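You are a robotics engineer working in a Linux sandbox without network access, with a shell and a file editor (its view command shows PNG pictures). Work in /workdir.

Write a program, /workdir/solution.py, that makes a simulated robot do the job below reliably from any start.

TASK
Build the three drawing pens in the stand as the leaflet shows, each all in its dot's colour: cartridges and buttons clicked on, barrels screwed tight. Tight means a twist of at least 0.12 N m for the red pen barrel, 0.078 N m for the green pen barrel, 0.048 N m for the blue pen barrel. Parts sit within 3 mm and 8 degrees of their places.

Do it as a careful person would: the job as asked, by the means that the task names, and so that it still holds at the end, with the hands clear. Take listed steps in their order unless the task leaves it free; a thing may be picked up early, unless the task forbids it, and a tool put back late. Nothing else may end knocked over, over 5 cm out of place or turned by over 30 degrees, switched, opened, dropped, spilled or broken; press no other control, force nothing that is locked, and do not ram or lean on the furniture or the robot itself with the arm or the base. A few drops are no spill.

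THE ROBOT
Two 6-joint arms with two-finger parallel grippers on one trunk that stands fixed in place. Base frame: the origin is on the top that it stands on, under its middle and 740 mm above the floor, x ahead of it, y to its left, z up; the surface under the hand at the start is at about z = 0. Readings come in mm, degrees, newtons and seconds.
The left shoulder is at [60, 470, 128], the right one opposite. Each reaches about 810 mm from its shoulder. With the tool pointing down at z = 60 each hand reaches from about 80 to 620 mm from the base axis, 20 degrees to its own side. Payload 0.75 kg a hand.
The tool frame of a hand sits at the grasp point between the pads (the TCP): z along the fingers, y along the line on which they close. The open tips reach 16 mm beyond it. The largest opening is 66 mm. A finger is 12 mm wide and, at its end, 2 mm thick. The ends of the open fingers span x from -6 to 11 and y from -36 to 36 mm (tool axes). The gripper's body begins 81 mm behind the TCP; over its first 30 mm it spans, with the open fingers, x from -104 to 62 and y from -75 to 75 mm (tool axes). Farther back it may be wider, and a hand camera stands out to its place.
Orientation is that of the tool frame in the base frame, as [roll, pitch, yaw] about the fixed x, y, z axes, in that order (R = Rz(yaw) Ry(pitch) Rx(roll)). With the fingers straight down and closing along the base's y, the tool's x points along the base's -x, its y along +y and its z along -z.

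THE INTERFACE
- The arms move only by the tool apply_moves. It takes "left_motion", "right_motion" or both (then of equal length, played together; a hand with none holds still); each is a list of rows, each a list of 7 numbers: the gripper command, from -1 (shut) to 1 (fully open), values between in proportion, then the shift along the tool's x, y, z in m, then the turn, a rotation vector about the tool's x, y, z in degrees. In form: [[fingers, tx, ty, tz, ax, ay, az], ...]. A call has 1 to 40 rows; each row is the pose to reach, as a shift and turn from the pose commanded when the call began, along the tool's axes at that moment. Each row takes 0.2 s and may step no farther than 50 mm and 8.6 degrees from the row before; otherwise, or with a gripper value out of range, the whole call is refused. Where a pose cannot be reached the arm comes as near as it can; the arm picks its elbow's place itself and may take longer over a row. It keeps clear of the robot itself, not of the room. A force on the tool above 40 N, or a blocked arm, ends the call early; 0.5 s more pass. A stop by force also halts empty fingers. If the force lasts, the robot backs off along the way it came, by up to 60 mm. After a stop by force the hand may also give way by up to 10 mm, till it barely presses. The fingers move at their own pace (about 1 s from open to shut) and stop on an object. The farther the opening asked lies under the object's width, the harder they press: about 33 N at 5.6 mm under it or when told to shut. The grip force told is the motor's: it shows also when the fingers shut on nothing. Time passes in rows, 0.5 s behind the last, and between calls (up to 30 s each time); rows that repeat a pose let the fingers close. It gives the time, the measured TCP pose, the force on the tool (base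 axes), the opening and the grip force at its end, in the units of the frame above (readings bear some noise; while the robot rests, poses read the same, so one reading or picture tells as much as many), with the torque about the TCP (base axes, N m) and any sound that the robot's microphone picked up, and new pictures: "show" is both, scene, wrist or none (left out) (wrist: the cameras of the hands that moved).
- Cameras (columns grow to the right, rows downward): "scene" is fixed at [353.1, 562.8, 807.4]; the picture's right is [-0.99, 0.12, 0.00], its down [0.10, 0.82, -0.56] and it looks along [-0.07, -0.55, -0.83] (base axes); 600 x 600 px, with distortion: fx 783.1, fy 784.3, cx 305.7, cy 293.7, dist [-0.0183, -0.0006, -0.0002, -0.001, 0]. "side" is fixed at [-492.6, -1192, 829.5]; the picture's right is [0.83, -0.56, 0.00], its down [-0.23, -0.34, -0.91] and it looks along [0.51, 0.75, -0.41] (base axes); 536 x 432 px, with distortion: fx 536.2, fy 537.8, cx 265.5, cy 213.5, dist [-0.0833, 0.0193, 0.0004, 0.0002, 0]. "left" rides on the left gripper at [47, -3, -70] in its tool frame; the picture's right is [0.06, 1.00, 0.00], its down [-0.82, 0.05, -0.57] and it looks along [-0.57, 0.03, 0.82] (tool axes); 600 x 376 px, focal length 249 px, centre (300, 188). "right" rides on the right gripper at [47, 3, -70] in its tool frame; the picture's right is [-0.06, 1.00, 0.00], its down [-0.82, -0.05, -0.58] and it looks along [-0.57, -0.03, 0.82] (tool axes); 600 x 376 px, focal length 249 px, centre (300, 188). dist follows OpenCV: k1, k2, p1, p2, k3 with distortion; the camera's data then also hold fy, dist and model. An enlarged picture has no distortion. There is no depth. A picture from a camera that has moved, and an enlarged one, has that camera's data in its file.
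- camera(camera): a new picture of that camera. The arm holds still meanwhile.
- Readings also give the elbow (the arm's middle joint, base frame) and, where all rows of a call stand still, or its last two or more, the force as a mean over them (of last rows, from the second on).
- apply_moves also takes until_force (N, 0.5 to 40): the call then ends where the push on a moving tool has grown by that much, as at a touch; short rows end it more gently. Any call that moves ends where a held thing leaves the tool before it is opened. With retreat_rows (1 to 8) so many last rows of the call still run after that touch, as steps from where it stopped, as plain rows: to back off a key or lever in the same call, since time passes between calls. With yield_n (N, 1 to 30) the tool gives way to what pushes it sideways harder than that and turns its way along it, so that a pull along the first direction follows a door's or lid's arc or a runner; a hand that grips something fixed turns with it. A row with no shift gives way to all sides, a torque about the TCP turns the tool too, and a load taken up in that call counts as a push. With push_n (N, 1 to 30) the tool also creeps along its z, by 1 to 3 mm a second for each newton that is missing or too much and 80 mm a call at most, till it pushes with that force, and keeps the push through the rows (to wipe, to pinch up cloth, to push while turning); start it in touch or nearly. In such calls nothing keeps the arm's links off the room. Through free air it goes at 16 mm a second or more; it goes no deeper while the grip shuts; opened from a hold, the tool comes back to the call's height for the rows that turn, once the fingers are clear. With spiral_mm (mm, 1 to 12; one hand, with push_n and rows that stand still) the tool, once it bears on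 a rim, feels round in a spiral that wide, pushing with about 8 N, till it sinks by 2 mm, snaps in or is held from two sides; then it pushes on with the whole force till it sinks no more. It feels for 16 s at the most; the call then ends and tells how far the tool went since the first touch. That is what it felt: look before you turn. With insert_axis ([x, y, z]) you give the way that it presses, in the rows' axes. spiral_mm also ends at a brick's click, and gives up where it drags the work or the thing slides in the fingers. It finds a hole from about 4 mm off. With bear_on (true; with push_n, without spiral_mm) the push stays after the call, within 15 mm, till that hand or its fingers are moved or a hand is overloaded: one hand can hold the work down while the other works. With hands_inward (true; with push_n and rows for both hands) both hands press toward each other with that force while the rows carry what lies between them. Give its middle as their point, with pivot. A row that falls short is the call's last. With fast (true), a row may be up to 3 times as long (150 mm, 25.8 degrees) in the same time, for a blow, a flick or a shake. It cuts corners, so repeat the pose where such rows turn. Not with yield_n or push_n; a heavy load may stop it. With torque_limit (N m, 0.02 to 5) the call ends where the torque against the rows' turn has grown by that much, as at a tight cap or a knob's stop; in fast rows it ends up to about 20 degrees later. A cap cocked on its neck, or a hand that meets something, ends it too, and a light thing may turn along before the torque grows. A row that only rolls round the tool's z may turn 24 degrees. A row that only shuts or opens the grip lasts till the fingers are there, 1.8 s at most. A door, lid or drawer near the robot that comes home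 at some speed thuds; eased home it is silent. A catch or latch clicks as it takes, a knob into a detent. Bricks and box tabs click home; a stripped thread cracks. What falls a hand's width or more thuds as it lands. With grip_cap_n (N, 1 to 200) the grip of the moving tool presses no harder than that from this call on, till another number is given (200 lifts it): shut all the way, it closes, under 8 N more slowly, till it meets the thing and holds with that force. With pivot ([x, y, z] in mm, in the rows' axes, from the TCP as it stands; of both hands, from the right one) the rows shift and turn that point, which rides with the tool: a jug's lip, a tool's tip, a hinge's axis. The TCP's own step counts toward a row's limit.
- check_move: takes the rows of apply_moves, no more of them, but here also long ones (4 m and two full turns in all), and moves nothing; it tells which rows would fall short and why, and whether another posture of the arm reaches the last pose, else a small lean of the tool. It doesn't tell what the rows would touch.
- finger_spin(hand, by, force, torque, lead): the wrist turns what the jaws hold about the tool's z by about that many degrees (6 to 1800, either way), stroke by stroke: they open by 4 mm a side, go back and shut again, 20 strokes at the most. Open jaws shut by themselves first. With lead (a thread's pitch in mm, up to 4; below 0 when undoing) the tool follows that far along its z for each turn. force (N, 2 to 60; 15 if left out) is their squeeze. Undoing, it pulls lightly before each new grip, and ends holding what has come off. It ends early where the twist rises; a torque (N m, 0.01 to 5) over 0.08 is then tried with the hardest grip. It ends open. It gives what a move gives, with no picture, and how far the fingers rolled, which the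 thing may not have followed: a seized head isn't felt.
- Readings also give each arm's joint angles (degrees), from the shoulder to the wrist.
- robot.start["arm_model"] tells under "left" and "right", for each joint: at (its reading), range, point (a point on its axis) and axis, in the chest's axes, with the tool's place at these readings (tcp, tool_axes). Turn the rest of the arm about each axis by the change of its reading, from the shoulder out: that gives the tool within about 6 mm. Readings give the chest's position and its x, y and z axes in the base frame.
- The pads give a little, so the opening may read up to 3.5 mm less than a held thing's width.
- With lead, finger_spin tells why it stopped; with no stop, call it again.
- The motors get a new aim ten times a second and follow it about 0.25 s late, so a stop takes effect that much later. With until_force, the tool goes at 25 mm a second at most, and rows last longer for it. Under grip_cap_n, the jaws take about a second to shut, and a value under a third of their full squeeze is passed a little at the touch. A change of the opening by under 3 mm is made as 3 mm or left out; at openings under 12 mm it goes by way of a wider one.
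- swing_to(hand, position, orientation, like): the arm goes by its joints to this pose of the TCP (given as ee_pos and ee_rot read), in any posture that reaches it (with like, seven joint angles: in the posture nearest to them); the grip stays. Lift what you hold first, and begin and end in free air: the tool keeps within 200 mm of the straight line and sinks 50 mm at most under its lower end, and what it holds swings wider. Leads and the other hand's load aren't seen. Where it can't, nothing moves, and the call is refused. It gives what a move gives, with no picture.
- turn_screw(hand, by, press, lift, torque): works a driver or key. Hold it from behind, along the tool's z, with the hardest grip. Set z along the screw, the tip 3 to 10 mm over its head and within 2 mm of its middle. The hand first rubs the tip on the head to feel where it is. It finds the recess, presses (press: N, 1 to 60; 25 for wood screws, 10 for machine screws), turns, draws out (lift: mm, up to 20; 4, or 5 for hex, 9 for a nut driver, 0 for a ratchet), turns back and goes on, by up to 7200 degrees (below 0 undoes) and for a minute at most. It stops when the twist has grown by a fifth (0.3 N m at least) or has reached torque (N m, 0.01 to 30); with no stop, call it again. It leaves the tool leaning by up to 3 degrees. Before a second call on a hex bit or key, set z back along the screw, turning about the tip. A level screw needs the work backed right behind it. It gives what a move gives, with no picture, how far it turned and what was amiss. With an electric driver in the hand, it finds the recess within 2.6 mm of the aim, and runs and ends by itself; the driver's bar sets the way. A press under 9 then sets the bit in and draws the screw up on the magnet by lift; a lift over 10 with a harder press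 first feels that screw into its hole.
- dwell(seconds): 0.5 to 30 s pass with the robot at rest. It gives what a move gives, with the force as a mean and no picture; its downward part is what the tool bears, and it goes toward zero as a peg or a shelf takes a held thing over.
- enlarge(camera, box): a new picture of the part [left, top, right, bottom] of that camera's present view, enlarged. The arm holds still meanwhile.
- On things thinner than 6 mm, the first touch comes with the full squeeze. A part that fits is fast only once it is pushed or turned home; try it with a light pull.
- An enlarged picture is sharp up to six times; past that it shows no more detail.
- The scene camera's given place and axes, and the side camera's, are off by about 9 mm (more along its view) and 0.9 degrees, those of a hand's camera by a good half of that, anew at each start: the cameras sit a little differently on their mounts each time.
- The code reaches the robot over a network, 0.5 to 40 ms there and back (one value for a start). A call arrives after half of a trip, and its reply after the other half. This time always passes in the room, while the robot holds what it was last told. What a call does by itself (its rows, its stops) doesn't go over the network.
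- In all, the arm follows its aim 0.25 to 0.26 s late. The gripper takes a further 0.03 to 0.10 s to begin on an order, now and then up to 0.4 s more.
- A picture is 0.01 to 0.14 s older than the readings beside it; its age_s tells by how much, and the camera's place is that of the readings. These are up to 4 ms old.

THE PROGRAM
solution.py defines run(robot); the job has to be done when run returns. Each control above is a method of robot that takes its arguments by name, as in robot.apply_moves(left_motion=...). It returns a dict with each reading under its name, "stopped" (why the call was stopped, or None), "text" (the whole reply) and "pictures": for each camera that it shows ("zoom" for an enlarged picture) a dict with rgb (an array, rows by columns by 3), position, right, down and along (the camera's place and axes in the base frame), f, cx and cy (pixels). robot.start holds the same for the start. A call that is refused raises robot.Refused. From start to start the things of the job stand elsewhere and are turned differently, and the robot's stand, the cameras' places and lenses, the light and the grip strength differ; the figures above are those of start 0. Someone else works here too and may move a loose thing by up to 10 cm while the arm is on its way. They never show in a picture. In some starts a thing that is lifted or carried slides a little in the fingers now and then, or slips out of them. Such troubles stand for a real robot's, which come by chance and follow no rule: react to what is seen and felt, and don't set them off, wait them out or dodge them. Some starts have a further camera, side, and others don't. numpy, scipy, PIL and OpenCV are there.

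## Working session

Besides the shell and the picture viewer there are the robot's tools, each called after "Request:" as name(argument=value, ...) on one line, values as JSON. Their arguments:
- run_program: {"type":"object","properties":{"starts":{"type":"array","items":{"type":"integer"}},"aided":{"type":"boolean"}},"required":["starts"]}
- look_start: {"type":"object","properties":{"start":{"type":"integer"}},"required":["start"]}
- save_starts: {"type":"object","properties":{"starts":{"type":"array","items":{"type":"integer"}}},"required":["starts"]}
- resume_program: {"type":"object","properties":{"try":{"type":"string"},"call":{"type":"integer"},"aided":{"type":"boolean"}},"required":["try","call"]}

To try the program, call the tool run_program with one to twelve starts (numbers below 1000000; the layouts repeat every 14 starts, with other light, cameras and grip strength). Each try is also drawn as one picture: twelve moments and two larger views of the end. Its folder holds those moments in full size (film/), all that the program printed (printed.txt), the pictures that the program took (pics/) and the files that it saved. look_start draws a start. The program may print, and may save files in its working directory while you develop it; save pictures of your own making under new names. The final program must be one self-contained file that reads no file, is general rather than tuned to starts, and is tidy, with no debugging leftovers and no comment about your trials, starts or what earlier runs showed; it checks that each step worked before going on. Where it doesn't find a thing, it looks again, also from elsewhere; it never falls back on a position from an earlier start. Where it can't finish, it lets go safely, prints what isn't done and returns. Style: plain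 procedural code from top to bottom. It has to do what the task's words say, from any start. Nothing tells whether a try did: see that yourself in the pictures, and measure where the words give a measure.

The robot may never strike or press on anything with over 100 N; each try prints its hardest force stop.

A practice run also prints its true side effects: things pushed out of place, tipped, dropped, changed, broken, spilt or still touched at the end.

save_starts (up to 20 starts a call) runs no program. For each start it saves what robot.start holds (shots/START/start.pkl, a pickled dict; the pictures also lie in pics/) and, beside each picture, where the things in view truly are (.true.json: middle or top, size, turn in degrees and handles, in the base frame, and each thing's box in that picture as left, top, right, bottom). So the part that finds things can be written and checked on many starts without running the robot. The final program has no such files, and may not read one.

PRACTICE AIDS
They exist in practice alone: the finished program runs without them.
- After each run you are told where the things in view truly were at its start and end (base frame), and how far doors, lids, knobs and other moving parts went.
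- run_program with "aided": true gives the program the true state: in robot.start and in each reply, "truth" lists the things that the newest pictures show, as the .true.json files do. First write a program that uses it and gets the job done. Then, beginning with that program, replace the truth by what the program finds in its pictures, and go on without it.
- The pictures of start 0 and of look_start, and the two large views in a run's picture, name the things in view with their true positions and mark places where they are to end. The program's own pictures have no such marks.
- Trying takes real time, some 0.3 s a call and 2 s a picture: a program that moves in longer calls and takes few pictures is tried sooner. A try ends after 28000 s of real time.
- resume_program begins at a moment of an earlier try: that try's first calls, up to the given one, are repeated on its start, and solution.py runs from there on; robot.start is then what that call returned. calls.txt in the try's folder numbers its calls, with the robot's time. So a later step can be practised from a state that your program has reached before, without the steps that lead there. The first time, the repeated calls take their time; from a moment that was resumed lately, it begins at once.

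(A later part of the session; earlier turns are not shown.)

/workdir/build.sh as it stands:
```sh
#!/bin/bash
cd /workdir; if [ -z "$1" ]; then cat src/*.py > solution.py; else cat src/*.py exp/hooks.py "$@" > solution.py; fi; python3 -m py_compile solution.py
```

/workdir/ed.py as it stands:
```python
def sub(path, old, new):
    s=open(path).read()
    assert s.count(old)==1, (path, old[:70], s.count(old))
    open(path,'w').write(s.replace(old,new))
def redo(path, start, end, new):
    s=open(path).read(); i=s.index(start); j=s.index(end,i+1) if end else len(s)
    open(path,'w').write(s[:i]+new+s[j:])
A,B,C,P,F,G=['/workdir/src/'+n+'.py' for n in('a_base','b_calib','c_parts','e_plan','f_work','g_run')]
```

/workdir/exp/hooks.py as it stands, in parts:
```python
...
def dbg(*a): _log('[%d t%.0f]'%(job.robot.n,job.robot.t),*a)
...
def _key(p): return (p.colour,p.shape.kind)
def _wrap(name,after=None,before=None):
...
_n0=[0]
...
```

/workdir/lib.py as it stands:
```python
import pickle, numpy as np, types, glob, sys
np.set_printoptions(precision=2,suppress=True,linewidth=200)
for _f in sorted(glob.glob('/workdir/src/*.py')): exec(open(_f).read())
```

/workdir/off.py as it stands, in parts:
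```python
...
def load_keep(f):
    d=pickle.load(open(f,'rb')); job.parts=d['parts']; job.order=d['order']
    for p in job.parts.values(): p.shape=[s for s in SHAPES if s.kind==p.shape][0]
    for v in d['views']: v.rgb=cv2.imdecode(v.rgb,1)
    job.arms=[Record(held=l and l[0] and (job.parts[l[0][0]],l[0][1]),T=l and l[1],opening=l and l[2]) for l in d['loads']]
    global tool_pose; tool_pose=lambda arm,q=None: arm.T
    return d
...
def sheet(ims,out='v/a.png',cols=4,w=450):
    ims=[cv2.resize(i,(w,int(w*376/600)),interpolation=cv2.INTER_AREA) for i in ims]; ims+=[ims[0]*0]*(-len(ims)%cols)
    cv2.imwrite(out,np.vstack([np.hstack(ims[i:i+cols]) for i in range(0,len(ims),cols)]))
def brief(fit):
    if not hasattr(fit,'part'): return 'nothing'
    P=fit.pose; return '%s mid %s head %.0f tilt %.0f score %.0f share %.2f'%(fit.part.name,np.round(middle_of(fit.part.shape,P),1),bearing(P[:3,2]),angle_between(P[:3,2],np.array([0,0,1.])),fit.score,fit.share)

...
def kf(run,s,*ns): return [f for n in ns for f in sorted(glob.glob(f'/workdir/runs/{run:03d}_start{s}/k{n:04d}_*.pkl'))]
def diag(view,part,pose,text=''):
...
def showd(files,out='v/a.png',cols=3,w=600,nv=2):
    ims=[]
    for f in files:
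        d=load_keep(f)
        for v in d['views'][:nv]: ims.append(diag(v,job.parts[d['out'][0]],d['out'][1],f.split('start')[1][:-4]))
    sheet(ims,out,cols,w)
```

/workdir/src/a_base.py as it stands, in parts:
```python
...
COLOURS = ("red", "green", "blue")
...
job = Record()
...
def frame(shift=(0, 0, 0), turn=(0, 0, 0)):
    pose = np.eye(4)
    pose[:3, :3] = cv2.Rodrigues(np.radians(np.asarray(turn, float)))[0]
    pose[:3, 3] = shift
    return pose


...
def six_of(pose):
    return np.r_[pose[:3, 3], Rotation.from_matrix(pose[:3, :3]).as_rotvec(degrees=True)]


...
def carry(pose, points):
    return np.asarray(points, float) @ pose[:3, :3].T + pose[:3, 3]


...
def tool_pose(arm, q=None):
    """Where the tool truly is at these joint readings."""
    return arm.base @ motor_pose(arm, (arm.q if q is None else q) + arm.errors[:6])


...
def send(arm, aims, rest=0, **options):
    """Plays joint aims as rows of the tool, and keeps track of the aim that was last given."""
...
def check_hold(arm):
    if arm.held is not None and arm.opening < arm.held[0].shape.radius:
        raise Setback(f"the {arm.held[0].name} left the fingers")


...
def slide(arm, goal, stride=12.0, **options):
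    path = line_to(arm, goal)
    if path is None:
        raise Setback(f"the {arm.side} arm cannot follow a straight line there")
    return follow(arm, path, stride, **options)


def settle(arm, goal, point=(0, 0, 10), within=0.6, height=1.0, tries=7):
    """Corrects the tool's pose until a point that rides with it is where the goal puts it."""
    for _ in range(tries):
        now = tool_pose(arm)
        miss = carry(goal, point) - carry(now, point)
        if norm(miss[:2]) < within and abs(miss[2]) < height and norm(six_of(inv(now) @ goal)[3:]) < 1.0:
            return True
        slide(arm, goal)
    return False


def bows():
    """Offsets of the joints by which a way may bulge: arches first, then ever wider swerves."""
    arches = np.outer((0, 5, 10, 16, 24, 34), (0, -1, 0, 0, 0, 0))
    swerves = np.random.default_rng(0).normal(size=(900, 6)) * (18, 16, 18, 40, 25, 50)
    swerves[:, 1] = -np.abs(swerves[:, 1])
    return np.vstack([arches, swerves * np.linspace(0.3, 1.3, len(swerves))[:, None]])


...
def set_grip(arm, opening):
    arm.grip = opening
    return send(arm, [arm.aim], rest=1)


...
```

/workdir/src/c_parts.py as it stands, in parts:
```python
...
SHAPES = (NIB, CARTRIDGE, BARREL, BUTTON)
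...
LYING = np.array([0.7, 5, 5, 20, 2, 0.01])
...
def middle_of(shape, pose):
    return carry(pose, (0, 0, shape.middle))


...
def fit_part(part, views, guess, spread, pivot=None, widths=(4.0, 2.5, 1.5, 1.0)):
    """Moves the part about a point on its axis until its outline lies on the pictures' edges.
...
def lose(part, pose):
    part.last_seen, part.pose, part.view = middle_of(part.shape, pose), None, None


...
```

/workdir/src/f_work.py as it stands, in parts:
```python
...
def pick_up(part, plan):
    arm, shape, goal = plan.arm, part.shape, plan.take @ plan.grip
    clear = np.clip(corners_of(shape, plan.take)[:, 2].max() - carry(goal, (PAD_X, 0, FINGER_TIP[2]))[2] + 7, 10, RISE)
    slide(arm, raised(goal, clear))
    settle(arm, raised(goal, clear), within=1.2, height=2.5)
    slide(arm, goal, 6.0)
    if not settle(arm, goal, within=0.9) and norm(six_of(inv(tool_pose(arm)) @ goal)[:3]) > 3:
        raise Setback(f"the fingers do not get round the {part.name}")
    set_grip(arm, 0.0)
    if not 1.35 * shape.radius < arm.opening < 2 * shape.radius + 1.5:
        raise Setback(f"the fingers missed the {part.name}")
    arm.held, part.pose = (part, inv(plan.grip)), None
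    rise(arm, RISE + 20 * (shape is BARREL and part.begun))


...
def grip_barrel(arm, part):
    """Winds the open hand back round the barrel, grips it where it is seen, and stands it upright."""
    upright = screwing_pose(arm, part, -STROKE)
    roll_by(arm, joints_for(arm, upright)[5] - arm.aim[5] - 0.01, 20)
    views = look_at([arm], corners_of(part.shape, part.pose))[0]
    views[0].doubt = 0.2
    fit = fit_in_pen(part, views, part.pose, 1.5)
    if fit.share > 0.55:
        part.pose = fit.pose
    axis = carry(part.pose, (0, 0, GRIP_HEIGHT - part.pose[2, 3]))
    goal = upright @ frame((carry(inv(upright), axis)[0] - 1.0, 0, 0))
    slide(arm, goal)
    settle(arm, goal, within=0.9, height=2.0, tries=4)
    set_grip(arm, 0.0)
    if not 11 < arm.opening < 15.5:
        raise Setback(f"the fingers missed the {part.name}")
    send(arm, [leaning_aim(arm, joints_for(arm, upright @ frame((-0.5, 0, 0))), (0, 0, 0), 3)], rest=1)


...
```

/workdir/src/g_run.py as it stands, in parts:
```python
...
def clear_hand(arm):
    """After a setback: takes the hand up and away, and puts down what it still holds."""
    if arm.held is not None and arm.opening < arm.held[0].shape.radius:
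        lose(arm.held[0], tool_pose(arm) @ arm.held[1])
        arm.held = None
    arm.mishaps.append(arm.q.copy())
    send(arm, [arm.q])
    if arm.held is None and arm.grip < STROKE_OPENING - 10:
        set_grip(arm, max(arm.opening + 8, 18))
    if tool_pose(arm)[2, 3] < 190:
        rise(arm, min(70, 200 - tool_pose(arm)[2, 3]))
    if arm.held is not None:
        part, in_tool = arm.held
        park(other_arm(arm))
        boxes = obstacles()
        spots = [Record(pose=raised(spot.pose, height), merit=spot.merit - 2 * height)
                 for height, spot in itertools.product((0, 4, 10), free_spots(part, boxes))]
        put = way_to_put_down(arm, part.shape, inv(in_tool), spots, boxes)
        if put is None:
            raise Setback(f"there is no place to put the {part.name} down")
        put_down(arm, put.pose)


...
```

View /workdir/v/a.png

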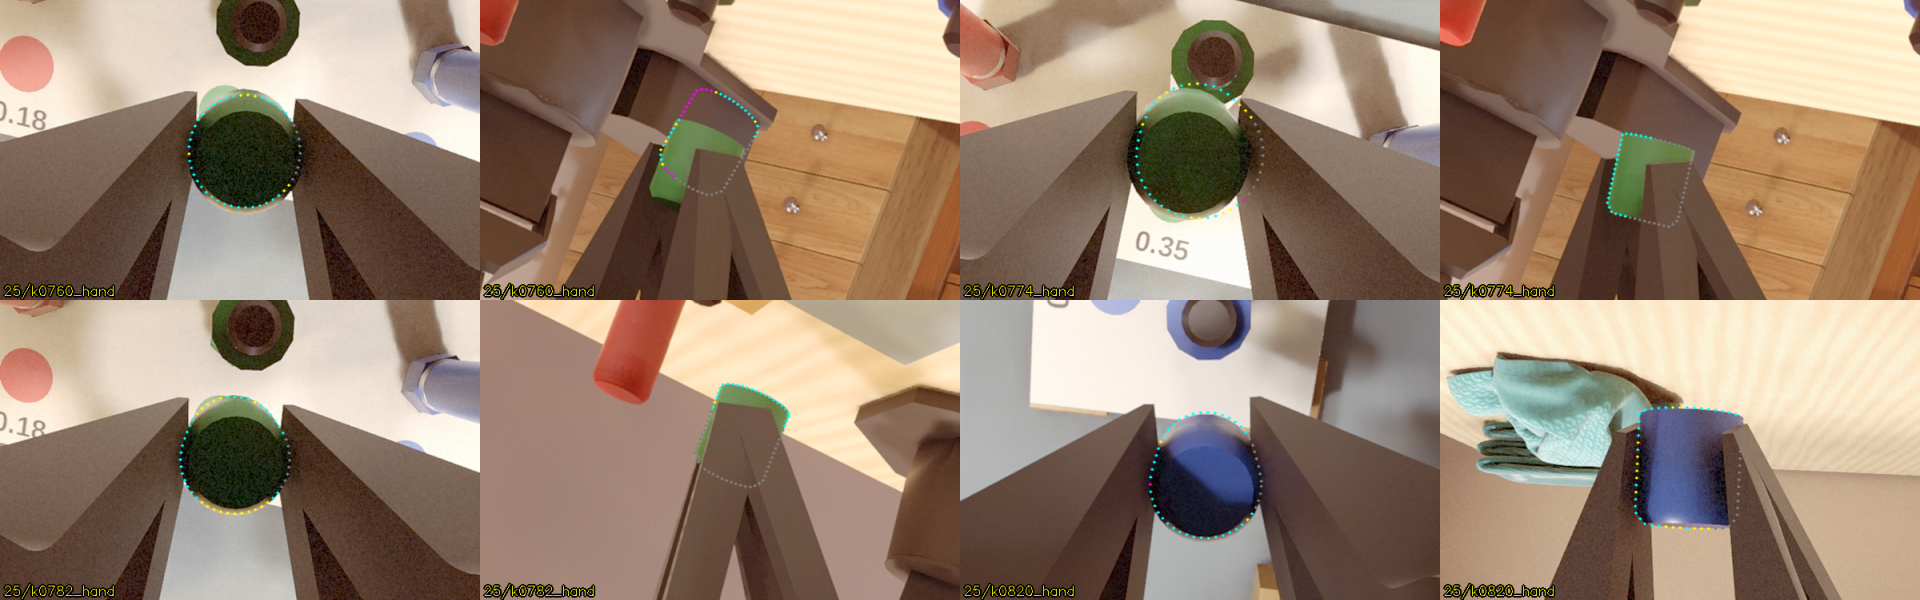

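```bash
cd /workdir && python3 - <<'E'
exec(open('/workdir/ed.py').read())
redo(A,'def settle(','def bows(','''def settle(arm, goal, point=(0, 0, 10), within=0.9, height=1.0, tries=7):
    """Corrects the tool's pose until a point that rides with it is where the goal puts it, ever less strictly."""
    for leeway in 1 + 0.15 * np.arange(tries):
        now = tool_pose(arm)
        miss = (carry(goal, point) - carry(now, point)) / leeway
        if norm(miss[:2]) < within and abs(miss[2]) < height and norm(six_of(inv(now) @ goal)[3:]) < leeway:
            return True
        slide(arm, goal)
    return False


''')
sub(F,'''    if not settle(arm, goal, within=0.9) and norm(six_of(inv(tool_pose(arm)) @ goal)[:3]) > 3:
''','''    if not settle(arm, goal, tries=12):
''')
sub(F,"settle(arm, goal, within=0.9, height=2.0, tries=4)","settle(arm, goal, height=2.0, tries=4)")
sub(G,'''    if arm.held is not None and arm.opening < arm.held[0].shape.radius:
        lose(arm.held[0], tool_pose(arm) @ arm.held[1])
        arm.held = None
    arm.mishaps.append(arm.q.copy())
    send(arm, [arm.q])
''','''    arm.mishaps.append(arm.q.copy())
    send(arm, [arm.q], rest=1)
    if arm.held is not None and arm.opening < arm.held[0].shape.radius:
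        lose(arm.held[0], tool_pose(arm) @ arm.held[1])
        arm.held = None
''')
E
cat >> exp/hooks.py <<'E'
_wrap('settle',lambda r,t,arm,goal,*a,**k: (not r or job.robot.n-_n0[0]>5) and dbg('  settle',r,job.robot.n-_n0[0],np.round(tool_pose(arm)[:3,3]-goal[:3,3],1),np.round(six_of(inv(goal)@tool_pose(arm))[3:],1)),lambda *a,**k:_n0.__setitem__(0,job.robot.n))
E
cat > exp/drops.py <<'E'
_follow=follow; _todo={}
def follow(arm,path,*a,**k):
    if not _todo:
        rng=np.random.default_rng(int(abs(job.robot.start['left_ee_pos'][0]*10+job.robot.start['pictures']['scene']['position'][0]*100)))
        _todo['rng']=rng
        for s in SHAPES: _todo[COLOURS[rng.integers(3)],s.kind]=rng.uniform(0,1)
    if arm.held is not None and _key(arm.held[0]) in _todo and len(path)>8:
        i=max(1,int(_todo.pop(_key(arm.held[0]))*len(path)))
        _follow(arm,path[:i],*a,**k)
        dbg('RELEASE',arm.held[0].name,np.round(middle_of(arm.held[0].shape,tool_pose(arm)@arm.held[1])))
        set_grip(arm,26); set_grip(arm,0.); check_hold(arm)
        return _follow(arm,path[i-1:],*a,**k)
    return _follow(arm,path,*a,**k)
E
./build.sh exp/full.py exp/drops.py
```

```text
(no output)
```

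Request:
run_program(starts=[28,30,31,33,36,37,38,40], aided=true)

```text
start 28: the program ran to its end; ended at 1561 s after 804 calls; force stops 0; side effects: none; picture: runs/033_start28/film.png
truly, at the start (base frame, mm): red nib unit middle [450.0, 75.0, 20.0], turned 11.0 degrees; green nib unit middle [465.0, 19.0, 20.0], turned 137.0 degrees; blue nib unit middle [239.0, 184.0, 20.0], turned 83.0 degrees; red ink cartridge middle [395.0, 210.0, 40.0], turned -90.0 degrees; red pen barrel middle [395.0, -130.0, 55.0], turned -90.0 degrees; red end button middle [470.0, -221.0, 20.0], turned 113.0 degrees; green ink cartridge middle [395.0, 320.0, 40.0], turned -90.0 degrees; green pen barrel middle [395.0, -185.0, 55.0], turned -90.0 degrees; green end button middle [395.0, -101.0, 20.0], turned 107.0 degrees; blue ink cartridge middle [395.0, 265.0, 40.0], turned -90.0 degrees; blue pen barrel middle [395.0, -240.0, 55.0], turned -90.0 degrees; blue end button middle [432.0, -294.0, 20.0], turned 47.0 degrees; pen stand middle [345.0, 40.0, 30.0], turned -90.0 degrees; pen parts board middle [345.0, 40.0, 19.0], turned -90.0 degrees; drawing pen set leaflet middle [610.0, 40.0, 133.0], turned -90.0 degrees
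truly, at the end (base frame, mm): red nib unit middle [353.0, 101.0, 47.0], turned -153.0 degrees; green nib unit middle [353.0, 41.0, 47.0], turned -152.0 degrees; blue nib unit middle [353.0, -19.0, 47.0], turned -93.0 degrees; red ink cartridge middle [353.0, 101.0, 91.0], turned -104.0 degrees; red pen barrel middle [353.0, 101.0, 100.0], turned 175.0 degrees; red end button middle [507.0, -9.0, 9.0], turned -1.0 degrees; green ink cartridge middle [353.0, 41.0, 91.0], turned -122.0 degrees; green pen barrel middle [353.0, 41.0, 100.0], turned 28.0 degrees; green end button middle [353.0, 41.0, 141.0], turned 69.0 degrees; blue ink cartridge middle [353.0, -19.0, 91.0], turned 19.0 degrees; blue pen barrel middle [353.0, -19.0, 100.0], turned 57.0 degrees
the red nib unit left the fingers
the blue cartridge left the fingers
the green barrel left the fingers
the red button left the fingers
no hand gets at the red button
no hand gets at the red button
no hand gets at the red button
no hand gets at the red button
Not built in: red button

start 30: the program ran to its end; ended at 1711 s after 886 calls; force stops 0; side effects: none; picture: runs/033_start30/film.png
truly, at the start (base frame, mm): red nib unit middle [432.0, 145.0, 20.0], turned -61.0 degrees; green nib unit middle [444.0, -8.0, 20.0], turned -52.0 degrees; blue nib unit middle [358.0, 292.0, 20.0], turned -102.0 degrees; red ink cartridge middle [395.0, 210.0, 40.0], turned -90.0 degrees; red pen barrel middle [395.0, -130.0, 55.0], turned -90.0 degrees; red end button middle [438.0, -284.0, 20.0], turned -98.0 degrees; green ink cartridge middle [395.0, 320.0, 40.0], turned -90.0 degrees; green pen barrel middle [395.0, -185.0, 55.0], turned -90.0 degrees; green end button middle [448.0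, -54.0, 20.0], turned -60.0 degrees; blue ink cartridge middle [395.0, 265.0, 40.0], turned -90.0 degrees; blue pen barrel middle [395.0, -240.0, 55.0], turned -90.0 degrees; blue end button middle [349.0, -242.0, 20.0], turned -50.0 degrees; pen stand middle [345.0, 40.0, 30.0], turned -90.0 degrees
truly, at the end (base frame, mm): red nib unit middle [353.0, 100.0, 47.0], turned 29.0 degrees; green nib unit middle [353.0, 40.0, 47.0], turned 27.0 degrees; blue nib unit middle [353.0, -20.0, 47.0], turned 147.0 degrees; red ink cartridge middle [353.0, 100.0, 92.0], turned -103.0 degrees; red pen barrel middle [353.0, 100.0, 100.0], turned -142.0 degrees; red end button middle [353.0, 100.0, 141.0], turned -156.0 degrees; green ink cartridge middle [353.0, 40.0, 91.0], turned -122.0 degrees; green pen barrel middle [353.0, 40.0, 100.0], turned -170.0 degrees; green end button middle [353.0, 40.0, 141.0], turned -98.0 degrees; blue ink cartridge middle [353.0, -20.0, 91.0], turned 96.0 degrees; blue pen barrel middle [353.0, -20.0, 100.0], turned -65.0 degrees; blue end button middle [353.0, -20.0, 141.0], turned -179.0 degrees
the green nib unit does not stay where it was seen
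the blue nib unit left the fingers
the blue cartridge left the fingers
the blue barrel left the fingers
the green button left the fingers
All three pens are built.

start 31: the program ran to its end; ended at 1729 s after 905 calls; force stops 0; side effects: none; picture: runs/033_start31/film.png
truly, at the start (base frame, mm): red nib unit middle [416.0, 100.0, 20.0], turned 135.0 degrees; green nib unit middle [339.0, 174.0, 20.0], turned 11.0 degrees; blue nib unit middle [222.0, 320.0, 20.0], turned 57.0 degrees; red ink cartridge middle [395.0, 210.0, 40.0], turned -90.0 degrees; red pen barrel middle [395.0, -130.0, 55.0], turned -90.0 degrees; red end button middle [413.0, -286.0, 20.0], turned 52.0 degrees; green ink cartridge middle [395.0, 320.0, 40.0], turned -90.0 degrees; green pen barrel middle [395.0, -185.0, 55.0], turned -90.0 degrees; green end button middle [337.0, -171.0, 20.0], turned -13.0 degrees; blue ink cartridge middle [395.0, 265.0, 40.0], turned -90.0 degrees; blue pen barrel middle [395.0, -240.0, 55.0], turned -90.0 degrees; blue end button middle [237.0, -260.0, 20.0], turned -31.0 degrees
truly, at the end (base frame, mm): red nib unit middle [353.0, 100.0, 47.0], turned 27.0 degrees; green nib unit middle [353.0, 40.0, 47.0], turned 28.0 degrees; blue nib unit middle [352.0, -20.0, 47.0], turned -93.0 degrees; red ink cartridge middle [353.0, 100.0, 91.0], turned -93.0 degrees; red pen barrel middle [353.0, 100.0, 100.0], turned -153.0 degrees; red end button middle [353.0, 100.0, 141.0], turned -163.0 degrees; green ink cartridge middle [353.0, 40.0, 91.0], turned -113.0 degrees; green pen barrel middle [353.0, 40.0, 100.0], turned -77.0 degrees; green end button middle [353.0, 40.0, 141.0], turned -177.0 degrees; blue ink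 cartridge middle [352.0, -20.0, 91.0], turned -117.0 degrees; blue pen barrel middle [352.0, -20.0, 100.0], turned 137.0 degrees; blue end button middle [352.0, -20.0, 141.0], turned 109.0 degrees
the red nib unit left the fingers
the blue cartridge left the fingers
the green barrel left the fingers
the red button left the fingers
All three pens are built.

start 33: the program ran to its end; ended at 2093 s after 979 calls; force stops 1, the hardest at 40 N; side effects: none; picture: runs/033_start33/film.png
truly, at the start (base frame, mm): red nib unit middle [388.0, 34.0, 20.0], turned -1.0 degrees; green nib unit middle [286.0, 217.0, 20.0], turned -142.0 degrees; blue nib unit middle [233.0, 356.0, 20.0], turned 148.0 degrees; red ink cartridge middle [345.0, 210.0, 40.0], turned -90.0 degrees; red pen barrel middle [345.0, -130.0, 55.0], turned -90.0 degrees; red end button middle [430.0, -255.0, 20.0], turned -173.0 degrees; green ink cartridge middle [345.0, 320.0, 40.0], turned -90.0 degrees; green pen barrel middle [345.0, -185.0, 55.0], turned -90.0 degrees; green end button middle [294.0, 166.0, 20.0], turned -116.0 degrees; blue ink cartridge middle [345.0, 265.0, 40.0], turned -90.0 degrees; blue pen barrel middle [345.0, -240.0, 55.0], turned -90.0 degrees; blue end button middle [397.0, -198.0, 20.0], turned -90.0 degrees; pen stand middle [295.0, 40.0, 30.0], turned -90.0 degrees; pen parts board middle [295.0, 40.0, 19.0], turned -90.0 degrees; drawing pen set leaflet middle [567.0, 60.0, 133.0], turned -91.0 degrees
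truly, at the end (base frame, mm): red nib unit middle [303.0, 100.0, 47.0], turned 88.0 degrees; green nib unit middle [303.0, 40.0, 47.0], turned 27.0 degrees; blue nib unit middle [303.0, -20.0, 47.0], turned -150.0 degrees; red ink cartridge middle [303.0, 101.0, 91.0], turned -113.0 degrees; red pen barrel middle [303.0, 100.0, 100.0], turned 22.0 degrees; red end button middle [303.0, 100.0, 141.0], turned 119.0 degrees; green ink cartridge middle [303.0, 40.0, 91.0], turned -123.0 degrees; green pen barrel middle [303.0, 40.0, 100.0], turned 118.0 degrees; green end button middle [303.0, 40.0, 141.0], turned -5.0 degrees; blue ink cartridge middle [267.0, 274.0, 16.0], turned -7.0 degrees; blue pen barrel middle [345.0, -240.0, 55.0], turned -90.0 degrees; blue end button middle [397.0, -198.0, 20.0], turned -90.0 degrees
the red nib unit left the fingers
the green nib unit does not stay where it was seen
the green nib unit does not stay where it was seen
the green nib unit does not stay where it was seen
the blue cartridge left the fingers
no hand gets at the blue cartridge
no hand gets at the blue cartridge
no hand gets at the blue cartridge
no hand gets at the blue cartridge
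the green barrel left the fingers
the green button left the fingers
the green button cannot be taken the right way
the green button cannot be taken the right way
Not built in: blue cartridge, blue barrel, blue button

start 36: the program ran to its end; ended at 2245 s after 1125 calls; force stops 0; side effects: none; picture: runs/033_start36/film.png
truly, at the start (base frame, mm): red nib unit middle [277.0, 109.0, 20.0], turned -87.0 degrees; green nib unit middle [461.0, 297.0, 20.0], turned -40.0 degrees; blue nib unit middle [196.0, 372.0, 20.0], turned -17.0 degrees; red ink cartridge middle [395.0, 260.0, 40.0], turned -90.0 degrees; red pen barrel middle [395.0, -80.0, 55.0], turned -90.0 degrees; red end button middle [209.0, -150.0, 20.0], turned 63.0 degrees; green ink cartridge middle [395.0, 370.0, 40.0], turned -90.0 degrees; green pen barrel middle [395.0, -135.0, 55.0], turned -90.0 degrees; green end button middle [493.0, 122.0, 20.0], turned 89.0 degrees; blue ink cartridge middle [395.0, 315.0, 40.0], turned -90.0 degrees; blue pen barrel middle [395.0, -190.0, 55.0], turned -90.0 degrees; blue end button middle [365.0, -264.0, 7.0], turned 179.0 degrees
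truly, at the end (base frame, mm): red nib unit middle [353.0, 151.0, 47.0], turned 147.0 degrees; green nib unit middle [353.0, 91.0, 47.0], turned -153.0 degrees; blue nib unit middle [352.0, 31.0, 47.0], turned 27.0 degrees; red ink cartridge middle [353.0, 151.0, 91.0], turned 67.0 degrees; red pen barrel middle [353.0, 151.0, 100.0], turned 28.0 degrees; red end button middle [252.0, 142.0, 20.0], turned 61.0 degrees; green ink cartridge middle [353.0, 91.0, 92.0], turned -124.0 degrees; green pen barrel middle [353.0, 91.0, 100.0], turned -150.0 degrees; green end button middle [353.0, 91.0, 141.0], turned -23.0 degrees; blue ink cartridge middle [353.0, 31.0, 91.0], turned -123.0 degrees; blue pen barrel middle [352.0, 31.0, 100.0], turned -173.0 degrees; blue end button middle [352.0, 31.0, 141.0], turned -104.0 degrees
the red nib unit left the fingers
the red cartridge left the fingers
the red barrel left the fingers
the red button left the fingers
the red button cannot be taken the right way
the red button cannot be taken the right way
the red button cannot be taken the right way
the red button cannot be taken the right way
Not built in: red button

start 37: the program ran to its end; ended at 1943 s after 981 calls; force stops 1, the hardest at 40 N; side effects: none; picture: runs/033_start37/film.png
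truly, at the start (base frame, mm): red nib unit middle [472.0, 93.0, 20.0], turned -20.0 degrees; green nib unit middle [410.0, 145.0, 20.0], turned -59.0 degrees; blue nib unit middle [256.0, 78.0, 20.0], turned 162.0 degrees; red ink cartridge middle [395.0, 210.0, 40.0], turned -90.0 degrees; red pen barrel middle [395.0, -130.0, 55.0], turned -90.0 degrees; red end button middle [385.0, -296.0, 20.0], turned 77.0 degrees; green ink cartridge middle [395.0, 320.0, 40.0], turned -90.0 degrees; green pen barrel middle [395.0, -185.0, 55.0], turned -90.0 degrees; green end button middle [284.0, -101.0, 20.0], turned 83.0 degrees; blue ink cartridge middle [395.0, 265.0, 40.0], turned -90.0 degrees; blue pen barrel middle [395.0, -240.0, 55.0], turned -90.0 degrees; blue end button middle [257.0, -228.0, 20.0], turned 161.0 degrees; pen stand middle [345.0, 40.0, 30.0], turned -90.0 degrees; pen parts board middle [345.0, 40.0, 19.0], turned -90.0 degrees
truly, at the end (base frame, mm): red nib unit middle [353.0, 100.0, 47.0], turned -151.0 degrees; green nib unit middle [353.0, 40.0, 47.0], turned -153.0 degrees; blue nib unit middle [353.0, -20.0, 47.0], turned -33.0 degrees; red ink cartridge middle [353.0, 100.0, 91.0], turned -112.0 degrees; red pen barrel middle [353.0, 100.0, 100.0], turned -142.0 degrees; red end button middle [353.0, 100.0, 141.0], turned -105.0 degrees; green ink cartridge middle [353.0, 40.0, 91.0], turned -123.0 degrees; green pen barrel middle [353.0, 40.0, 100.0], turned 11.0 degrees; green end button middle [353.0, 40.0, 141.0], turned 163.0 degrees; blue ink cartridge middle [353.0, -20.0, 91.0], turned 162.0 degrees; blue pen barrel middle [353.0, -20.0, 100.0], turned 60.0 degrees; blue end button middle [353.0, -20.0, 141.0], turned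 -68.0 degrees
the red nib unit left the fingers
the left arm was stopped: stopped in row 1 (left hand): the force on the tool passed its limit at 40 N (the readings are from after the stop); the commanded pose is now the measured one
the blue cartridge left the fingers
the green barrel left the fingers
the red button left the fingers
All three pens are built.

start 38: the program ran to its end; ended at 2471 s after 1282 calls; force stops 3, the hardest at 40 N; side effects: none; picture: runs/033_start38/film.png
truly, at the start (base frame, mm): red nib unit middle [304.0, 177.0, 20.0], turned 167.0 degrees; green nib unit middle [279.0, 87.0, 20.0], turned -136.0 degrees; blue nib unit middle [431.0, 310.0, 20.0], turned 100.0 degrees; red ink cartridge middle [395.0, 210.0, 40.0], turned -90.0 degrees; red pen barrel middle [395.0, -130.0, 55.0], turned -90.0 degrees; red end button middle [459.0, -292.0, 20.0], turned -100.0 degrees; green ink cartridge middle [395.0, 320.0, 40.0], turned -90.0 degrees; green pen barrel middle [395.0, -185.0, 55.0], turned -90.0 degrees; green end button middle [457.0, 57.0, 20.0], turned 146.0 degrees; blue ink cartridge middle [395.0, 265.0, 40.0], turned -90.0 degrees; blue pen barrel middle [395.0, -240.0, 55.0], turned -90.0 degrees; blue end button middle [204.0, -167.0, 20.0], turned 161.0 degrees; pen stand middle [345.0, 40.0, 30.0], turned -90.0 degrees; pen parts board middle [345.0, 40.0, 19.0], turned -90.0 degrees
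truly, at the end (base frame, mm): red nib unit middle [353.0, 101.0, 47.0], turned 28.0 degrees; green nib unit middle [353.0, 41.0, 47.0], turned 28.0 degrees; blue nib unit middle [235.0, -81.0, 20.0], turned 32.0 degrees; red ink cartridge middle [353.0, 101.0, 91.0], turned -116.0 degrees; red pen barrel middle [353.0, 101.0, 100.0], turned -152.0 degrees; red end button middle [353.0, 101.0, 141.0], turned -151.0 degrees; green ink cartridge middle [353.0, 41.0, 91.0], turned -122.0 degrees; green pen barrel middle [353.0, 41.0, 100.0], turned 73.0 degrees; green end button middle [509.0, 101.0, 13.0], turned -86.0 degrees; blue ink cartridge middle [212.0, -43.0, 19.0], turned -145.0 degrees; blue pen barrel middle [205.0, -32.0, 19.0], turned -148.0 degrees; blue end button middle [204.0, -167.0, 20.0], turned 161.0 degrees
the red nib unit stands too high
the blue nib unit left the fingers
the red cartridge left the fingers
the blue barrel left the fingers
the blue barrel does not go on
the blue barrel left the fingers
the blue barrel does not go on
the left arm was stopped: stopped in row 11 (left hand): the force on the tool passed its limit at 40 N (the readings are from after the stop); the commanded pose is now the measured one
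the right arm was stopped: stopped in row 2 (right hand): the force on the tool passed its limit at 40 N (the readings are from after the stop); the commanded pose is now the measured one
the right arm was stopped: stopped in row 2 (right hand): the force on the tool passed its limit at 40 N (the readings are from after the stop); the commanded pose is now the measured one
the green button left the fingers
the green button is nowhere to be seen
the green button is nowhere to be seen
no hand gets at the green button
no hand gets at the green button
Not built in: blue barrel, green button, blue button

start 40: the program ran to its end; ended at 1553 s after 839 calls; force stops 0; side effects: none; picture: runs/033_start40/film.png
truly, at the start (base frame, mm): red nib unit middle [490.0, 245.0, 20.0], turned 179.0 degrees; green nib unit middle [439.0, 18.0, 20.0], turned -167.0 degrees; blue nib unit middle [272.0, 64.0, 20.0], turned -41.0 degrees; red ink cartridge middle [395.0, 210.0, 40.0], turned -90.0 degrees; red pen barrel middle [395.0, -130.0, 55.0], turned -90.0 degrees; red end button middle [447.0, -295.0, 20.0], turned -47.0 degrees; green ink cartridge middle [395.0, 320.0, 40.0], turned -90.0 degrees; green pen barrel middle [395.0, -185.0, 55.0], turned -90.0 degrees; green end button middle [439.0, 108.0, 20.0], turned 3.0 degrees; blue ink cartridge middle [395.0, 265.0, 40.0], turned -90.0 degrees; blue pen barrel middle [395.0, -240.0, 55.0], turned -90.0 degrees; blue end button middle [477.0, -200.0, 20.0], turned 103.0 degrees
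truly, at the end (base frame, mm): red nib unit middle [353.0, 100.0, 47.0], turned -152.0 degrees; green nib unit middle [353.0, 40.0, 47.0], turned -152.0 degrees; blue nib unit middle [353.0, -20.0, 47.0], turned -32.0 degrees; red ink cartridge middle [353.0, 100.0, 91.0], turned -142.0 degrees; red pen barrel middle [353.0, 100.0, 100.0], turned 177.0 degrees; red end button middle [353.0, 100.0, 141.0], turned -153.0 degrees; green ink cartridge middle [353.0, 40.0, 91.0], turned -123.0 degrees; green pen barrel middle [353.0, 40.0, 100.0], turned 28.0 degrees; green end button middle [353.0, 40.0, 141.0], turned 94.0 degrees; blue ink cartridge middle [353.0, -20.0, 91.0], turned -2.0 degrees; blue pen barrel middle [353.0, -20.0, 100.0], turned 67.0 degrees; blue end button middle [353.0, -20.0, 141.0], turned -166.0 degrees
the green nib unit left the fingers
the red cartridge left the fingers
the blue barrel left the fingers
the red button left the fingers
All three pens are built.
```

```bash
cd /workdir; awk '/BEGIN green nib/,/SETBACK/' runs/033_start30/log.txt | cut -c1-190 | head -24; echo; awk '/BEGIN green nib/,/SETBACK/' runs/033_start33/log.txt | cut -c1-190 | head -24
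```

```text
[114 t307] BEGIN green nib unit
[114 t307] plan green nib unit left shift merit -1.9 tilt 75 q [ -71.   33.   80.   13.   74. -120.] cpu 1.0
[118 t323]   rest green nib unit o [103.7 -54.3  20. ] mid [ 97.  -45.7  19.5] ax [-35.1  45.2] head 128 sc 185 sh [0.7  0.85] shift [ 0.1 -0.  -0.7  0.6]
[126 t332] picked 16.0
[132 t343] put down [-86.57   7.07  19.5 ]
[132 t343] plan green nib unit left build merit -1.6 tilt 45 q [-71.  44.  66.  43.  86.  65.] cpu 0.0
[135 t346]   rest green nib unit o [-102.9   -5.7   19.7] mid [-94.6   1.4  19.1] ax [43.3 37.4] head 41 sc 40 sh [0.68] shift [ 0. -0.]
[135 t346] plan green nib unit left shift merit -1.8 tilt 90 q [-65.  30.  85.  -1.  67.  71.] cpu 1.1
[138 t352]   rest green nib unit o [-87.    8.4  19.2] mid [-95.4   1.3  19.4] ax [-43.6 -37.2] head -139 sc 188 sh [0.88 0.81] shift [ 0.1 -0.  -0.4  0.5]
[138 t352] plan green nib unit left build merit -1.6 tilt 45 q [-71.  44.  66.  43.  86.  65.] cpu 0.0
[141 t358]   rest green nib unit o [-103.4   -6.    20.2] mid [-95.1   1.2  19.5] ax [43.3 37.4] head 41 sc 90 sh [0.71 0.7 ] shift [ 0.  -0.  -0.1 -0.1]
[141 t358] plan green nib unit left shift merit -1.8 tilt 90 q [-65.  30.  85.  -1.  67.  71.] cpu 1.2
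[144 t365]   rest green nib unit o [-86.8   8.3  18.9] mid [-95.2   1.2  19.4] ax [-43.5 -37.2] head -139 sc 185 sh [0.89 0.8 ] shift [ 0.   0.  -0.2  0.6]
[144 t365] plan green nib unit left build merit -1.6 tilt 45 q [-71.  44.  66.  43.  86.  64.] cpu 0.0
[147 t371]   rest green nib unit o [-103.5   -6.    20.3] mid [-95.2   1.2  19.5] ax [43.3 37.3] head 41 sc 105 sh [0.74 0.74] shift [ 0.  -0.  -0.2 -0.1]
[147 t371] plan green nib unit left shift merit -1.8 tilt 90 q [-65.  30.  85.  -1.  67.  71.] cpu 1.1
[150 t378]   rest green nib unit o [-86.8   8.4  19.1] mid [-95.2   1.3  19.4] ax [-43.6 -37.2] head -140 sc 185 sh [0.85 0.85] shift [ 0.   0.  -0.3  0.4]
[150 t378] SETBACK in finish the green nib unit does not stay where it was seen
[169 t414] BEGIN green nib unit
[169 t414] plan green nib unit left build merit -1.6 tilt 45 q [-71.  44.  66.  43.  86.  64.] cpu 0.0
[173 t427]   rest green nib unit o [-79.9   4.9  19.1] mid [-89.9   9.6  19.5] ax [-51.9  24.2] head 155 sc 41 sh [0.84 0.18] shift [-0.   0.1  1.  -3.2]
[173 t427]   rest green nib unit o [-79.8   4.9  19.2] mid [-89.8   9.6  19.5] ax [-51.9  24.2] head 155 sc 99 sh [0.85] shift [-0.  0.]
[173 t427] plan green nib unit left build merit -1.7 tilt 45 q [-71.  44.  66.  43.  86.  64.] cpu 0.0
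[176 t435]   rest green nib unit o [-80.    4.   19.2] mid [-89.8   9.   19.3] ax [-51.2  25.7] head 153 sc 185 sh [0.83 0.84] shift [-0.1 -0.   0.5  0.4]

[101 t299] BEGIN green nib unit
[101 t299] plan green nib unit left shift merit -1.8 tilt 90 q [-72.  27.  91.   0.  62.  67.] cpu 1.2
[104 t308]   rest green nib unit o [-14.3 172.5  19.3] mid [ -5.9 179.5  19. ] ax [44.1 36.6] head 40 sc 201 sh [0.79 0.84] shift [-0.  -0.  -0.7 -0.2]
[109 t315] picked 15.9
[115 t329] put down [-86.57   7.07  19.5 ]
[115 t329] plan green nib unit left build merit -1.6 tilt 45 q [-77.  41.  72.  43.  86.  62.] cpu 0.0
[119 t340]   rest green nib unit o [-102.1   -7.3   19.4] mid [-93.7  -0.2  18.9] ax [43.7 37. ] head 40 sc 36 sh [0.67] shift [ 0. -0.]
[119 t340] plan green nib unit right shift merit -1.9 tilt 105 q [77. 31. 85. -4. 53. 21.] cpu 1.1
[125 t361]   rest green nib unit o [-86.    6.5  19.4] mid [-94.5  -0.6  19.5] ax [-44.  -36.7] head -140 sc 144 sh [0.74 0.82] shift [ 0.  -0.  -0.3  0.2]
[125 t361] plan green nib unit left build merit -1.6 tilt 45 q [-77.  41.  72.  43.  86.  62.] cpu 0.0
[130 t382]   rest green nib unit o [-102.5   -8.    20.3] mid [-94.1  -0.9  19.5] ax [43.8 36.7] head 40 sc 63 sh [0.66 0.63] shift [-0.  -0.   0.2 -0. ]
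[130 t382] plan green nib unit left shift merit -1.8 tilt 90 q [-72.  27.  91.   0.  62.  67.] cpu 1.3
[133 t390]   rest green nib unit o [-86.    6.3  19.2] mid [-94.5  -0.8  19.4] ax [-44.1 -36.6] head -140 sc 185 sh [0.88 0.82] shift [ 0.   0.  -0.2  0.4]
[133 t390] plan green nib unit left build merit -1.6 tilt 45 q [-77.  41.  72.  43.  86.  62.] cpu 0.0
[136 t396]   rest green nib unit o [-102.5   -7.8   20.2] mid [-94.   -0.7  19.5] ax [43.8 36.7] head 40 sc 59 sh [0.63 0.63] shift [ 0.  -0.   0.2 -0.1]
[136 t396] plan green nib unit left shift merit -1.8 tilt 90 q [-72.  27.  91.   0.  62.  67.] cpu 1.1
[139 t403]   rest green nib unit o [-86.    6.2  19.2] mid [-94.5  -0.8  19.4] ax [-44.1 -36.6] head -140 sc 183 sh [0.87 0.82] shift [ 0.   0.  -0.2  0.5]
[139 t403] SETBACK in finish the green nib unit does not stay where it was seen
[286 t651] BEGIN green nib unit
[286 t651] plan green nib unit left build merit -1.6 tilt 45 q [-77.  41.  72.  43.  86.  62.] cpu 0.0
   [287 t659 apply_moves]  ['stops so far: 1, the hardest at 40 N']
   [288 t665 apply_moves]  ['stops so far: 1, the hardest at 40 N']
   [289 t665 apply_moves]  ['stops so far: 1, the hardest at 40 N']
[290 t665]   rest green nib unit o [-102.4   -7.4   20.3] mid [-94.   -0.4  19.4] ax [44.  36.5] head 40 sc 52 sh [0.61 0.6 ] shift [ 0.  -0.   0.  -0.1]
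```

```bash
cd /workdir && cat > t36.py <<'E'
exec(open('/workdir/off.py').read())
job.stand=frame((345,40,0))
showd(kf(33,30,135,138,141)+kf(33,33,119,130),cols=4,w=480)
E
python3 t36.py
```

```text
(no output)
```

View /workdir/v/a.png

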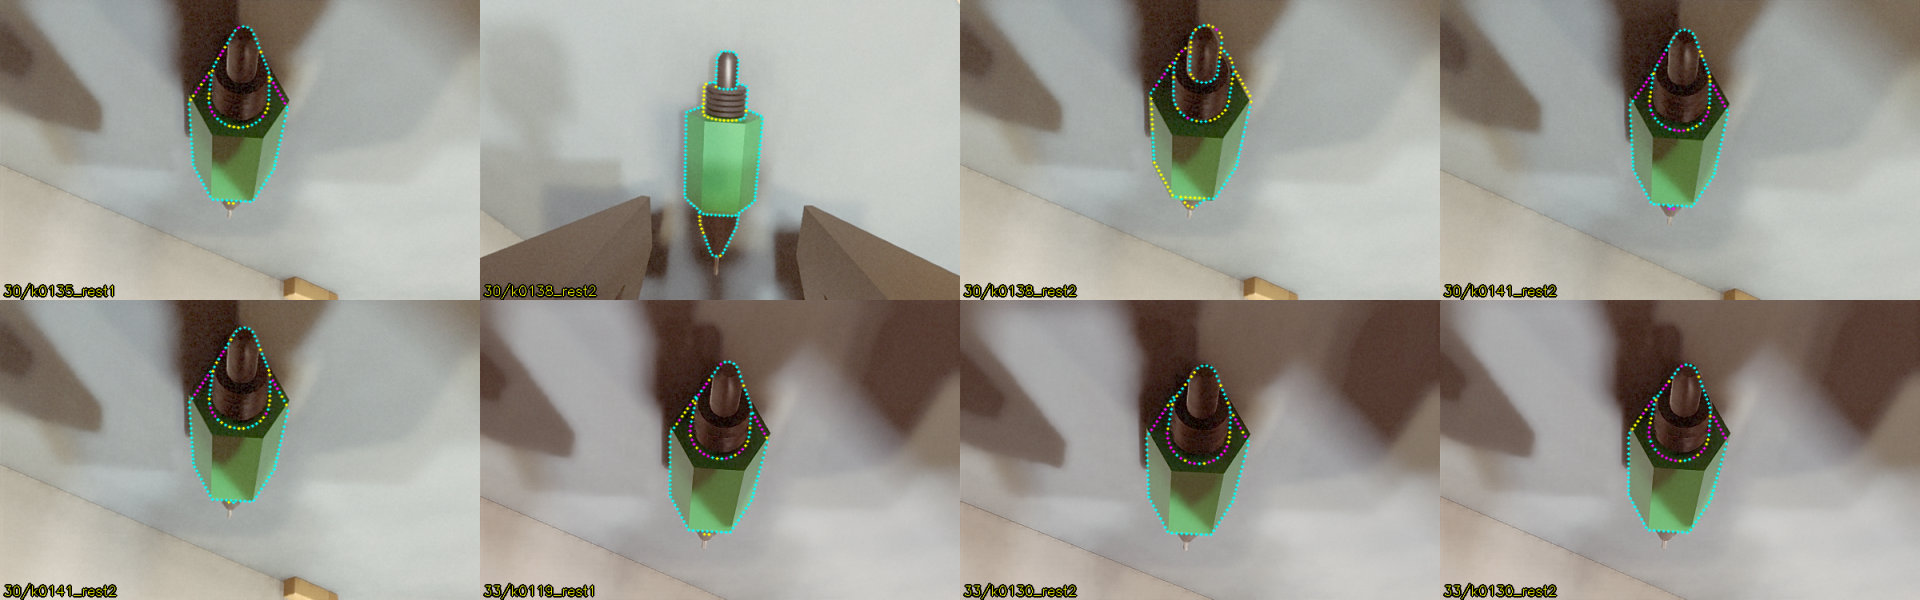

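```bash
cd /workdir && cat > t38.py <<'E'
exec(open('/workdir/off.py').read())
job.stand=frame((345,40,0)); ims=[]
for f in kf(33,30,135,141)+kf(33,33,119,130):
    d=load_keep(f); part=job.parts[d['guesses'][0][0]]; g=d['guesses'][0][1]
    print(f[-30:],len(d['guesses']))
    for w in ((5.,3.),(4.0, 2.5, 1.5, 1.0),(2.5,1.5,1.),(1.5,1.,1.)):
        fit=fit_part(part,d['views'],g,LYING,widths=w); print('  ',w,brief(fit),fit.shares)
    ims.append(diag(d['views'][0],part,fit.pose))
sheet(ims,cols=2,w=700)
E
python3 t38.py
```

```text
ns/033_start30/k0135_rest1.pkl 7
   (5.0, 3.0) green nib unit mid [-93.7   2.6  19.1] head -142 tilt 89 score 31 share 0.59 [0.6]
   (4.0, 2.5, 1.5, 1.0) green nib unit mid [-94.6   1.5  19.4] head -139 tilt 89 score 93 share 0.84 [0.85]
   (2.5, 1.5, 1.0) green nib unit mid [-94.8   1.3  19.4] head -139 tilt 90 score 80 share 0.81 [0.81]
   (1.5, 1.0, 1.0) green nib unit mid [-94.7   1.4  19.4] head -139 tilt 90 score 78 share 0.80 [0.81]
ns/033_start30/k0141_rest2.pkl 7
   (5.0, 3.0) green nib unit mid [-94.1   2.4  19.3] head -142 tilt 88 score 57 share 0.57 [0.6  0.56]
   (4.0, 2.5, 1.5, 1.0) green nib unit mid [-95.1   1.1  19.7] head -139 tilt 89 score 166 share 0.82 [0.82 0.81]
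   (2.5, 1.5, 1.0) green nib unit mid [-95.1   1.1  19.7] head -139 tilt 89 score 162 share 0.81 [0.81 0.81]
   (1.5, 1.0, 1.0) green nib unit mid [-95.1   1.1  19.7] head -139 tilt 89 score 164 share 0.81 [0.82 0.81]
ns/033_start33/k0119_rest1.pkl 7
   (5.0, 3.0) green nib unit mid [-93.2   0.4  18.8] head -141 tilt 90 score 58 share 0.73 [0.74]
   (4.0, 2.5, 1.5, 1.0) green nib unit mid [-93.8  -0.3  19.1] head -140 tilt 90 score 72 share 0.78 [0.79]
   (2.5, 1.5, 1.0) green nib unit mid [-93.7  -0.3  19.1] head -140 tilt 90 score 67 share 0.76 [0.77]
   (1.5, 1.0, 1.0) green nib unit mid [-93.7  -0.2  19.1] head -140 tilt 90 score 67 share 0.76 [0.77]
ns/033_start33/k0130_rest2.pkl 7
   (5.0, 3.0) green nib unit mid [-93.    0.6  19.3] head -143 tilt 88 score 46 share 0.55 [0.53 0.57]
   (4.0, 2.5, 1.5, 1.0) green nib unit mid [-93.5   0.1  19.5] head -143 tilt 88 score 37 share 0.51 [0.5  0.52]
   (2.5, 1.5, 1.0) green nib unit mid [-94.2  -0.9  19.7] head -140 tilt 89 score 160 share 0.81 [0.8  0.82]
   (1.5, 1.0, 1.0) green nib unit mid [-94.1  -0.9  19.8] head -140 tilt 90 score 150 share 0.80 [0.78 0.81]
```

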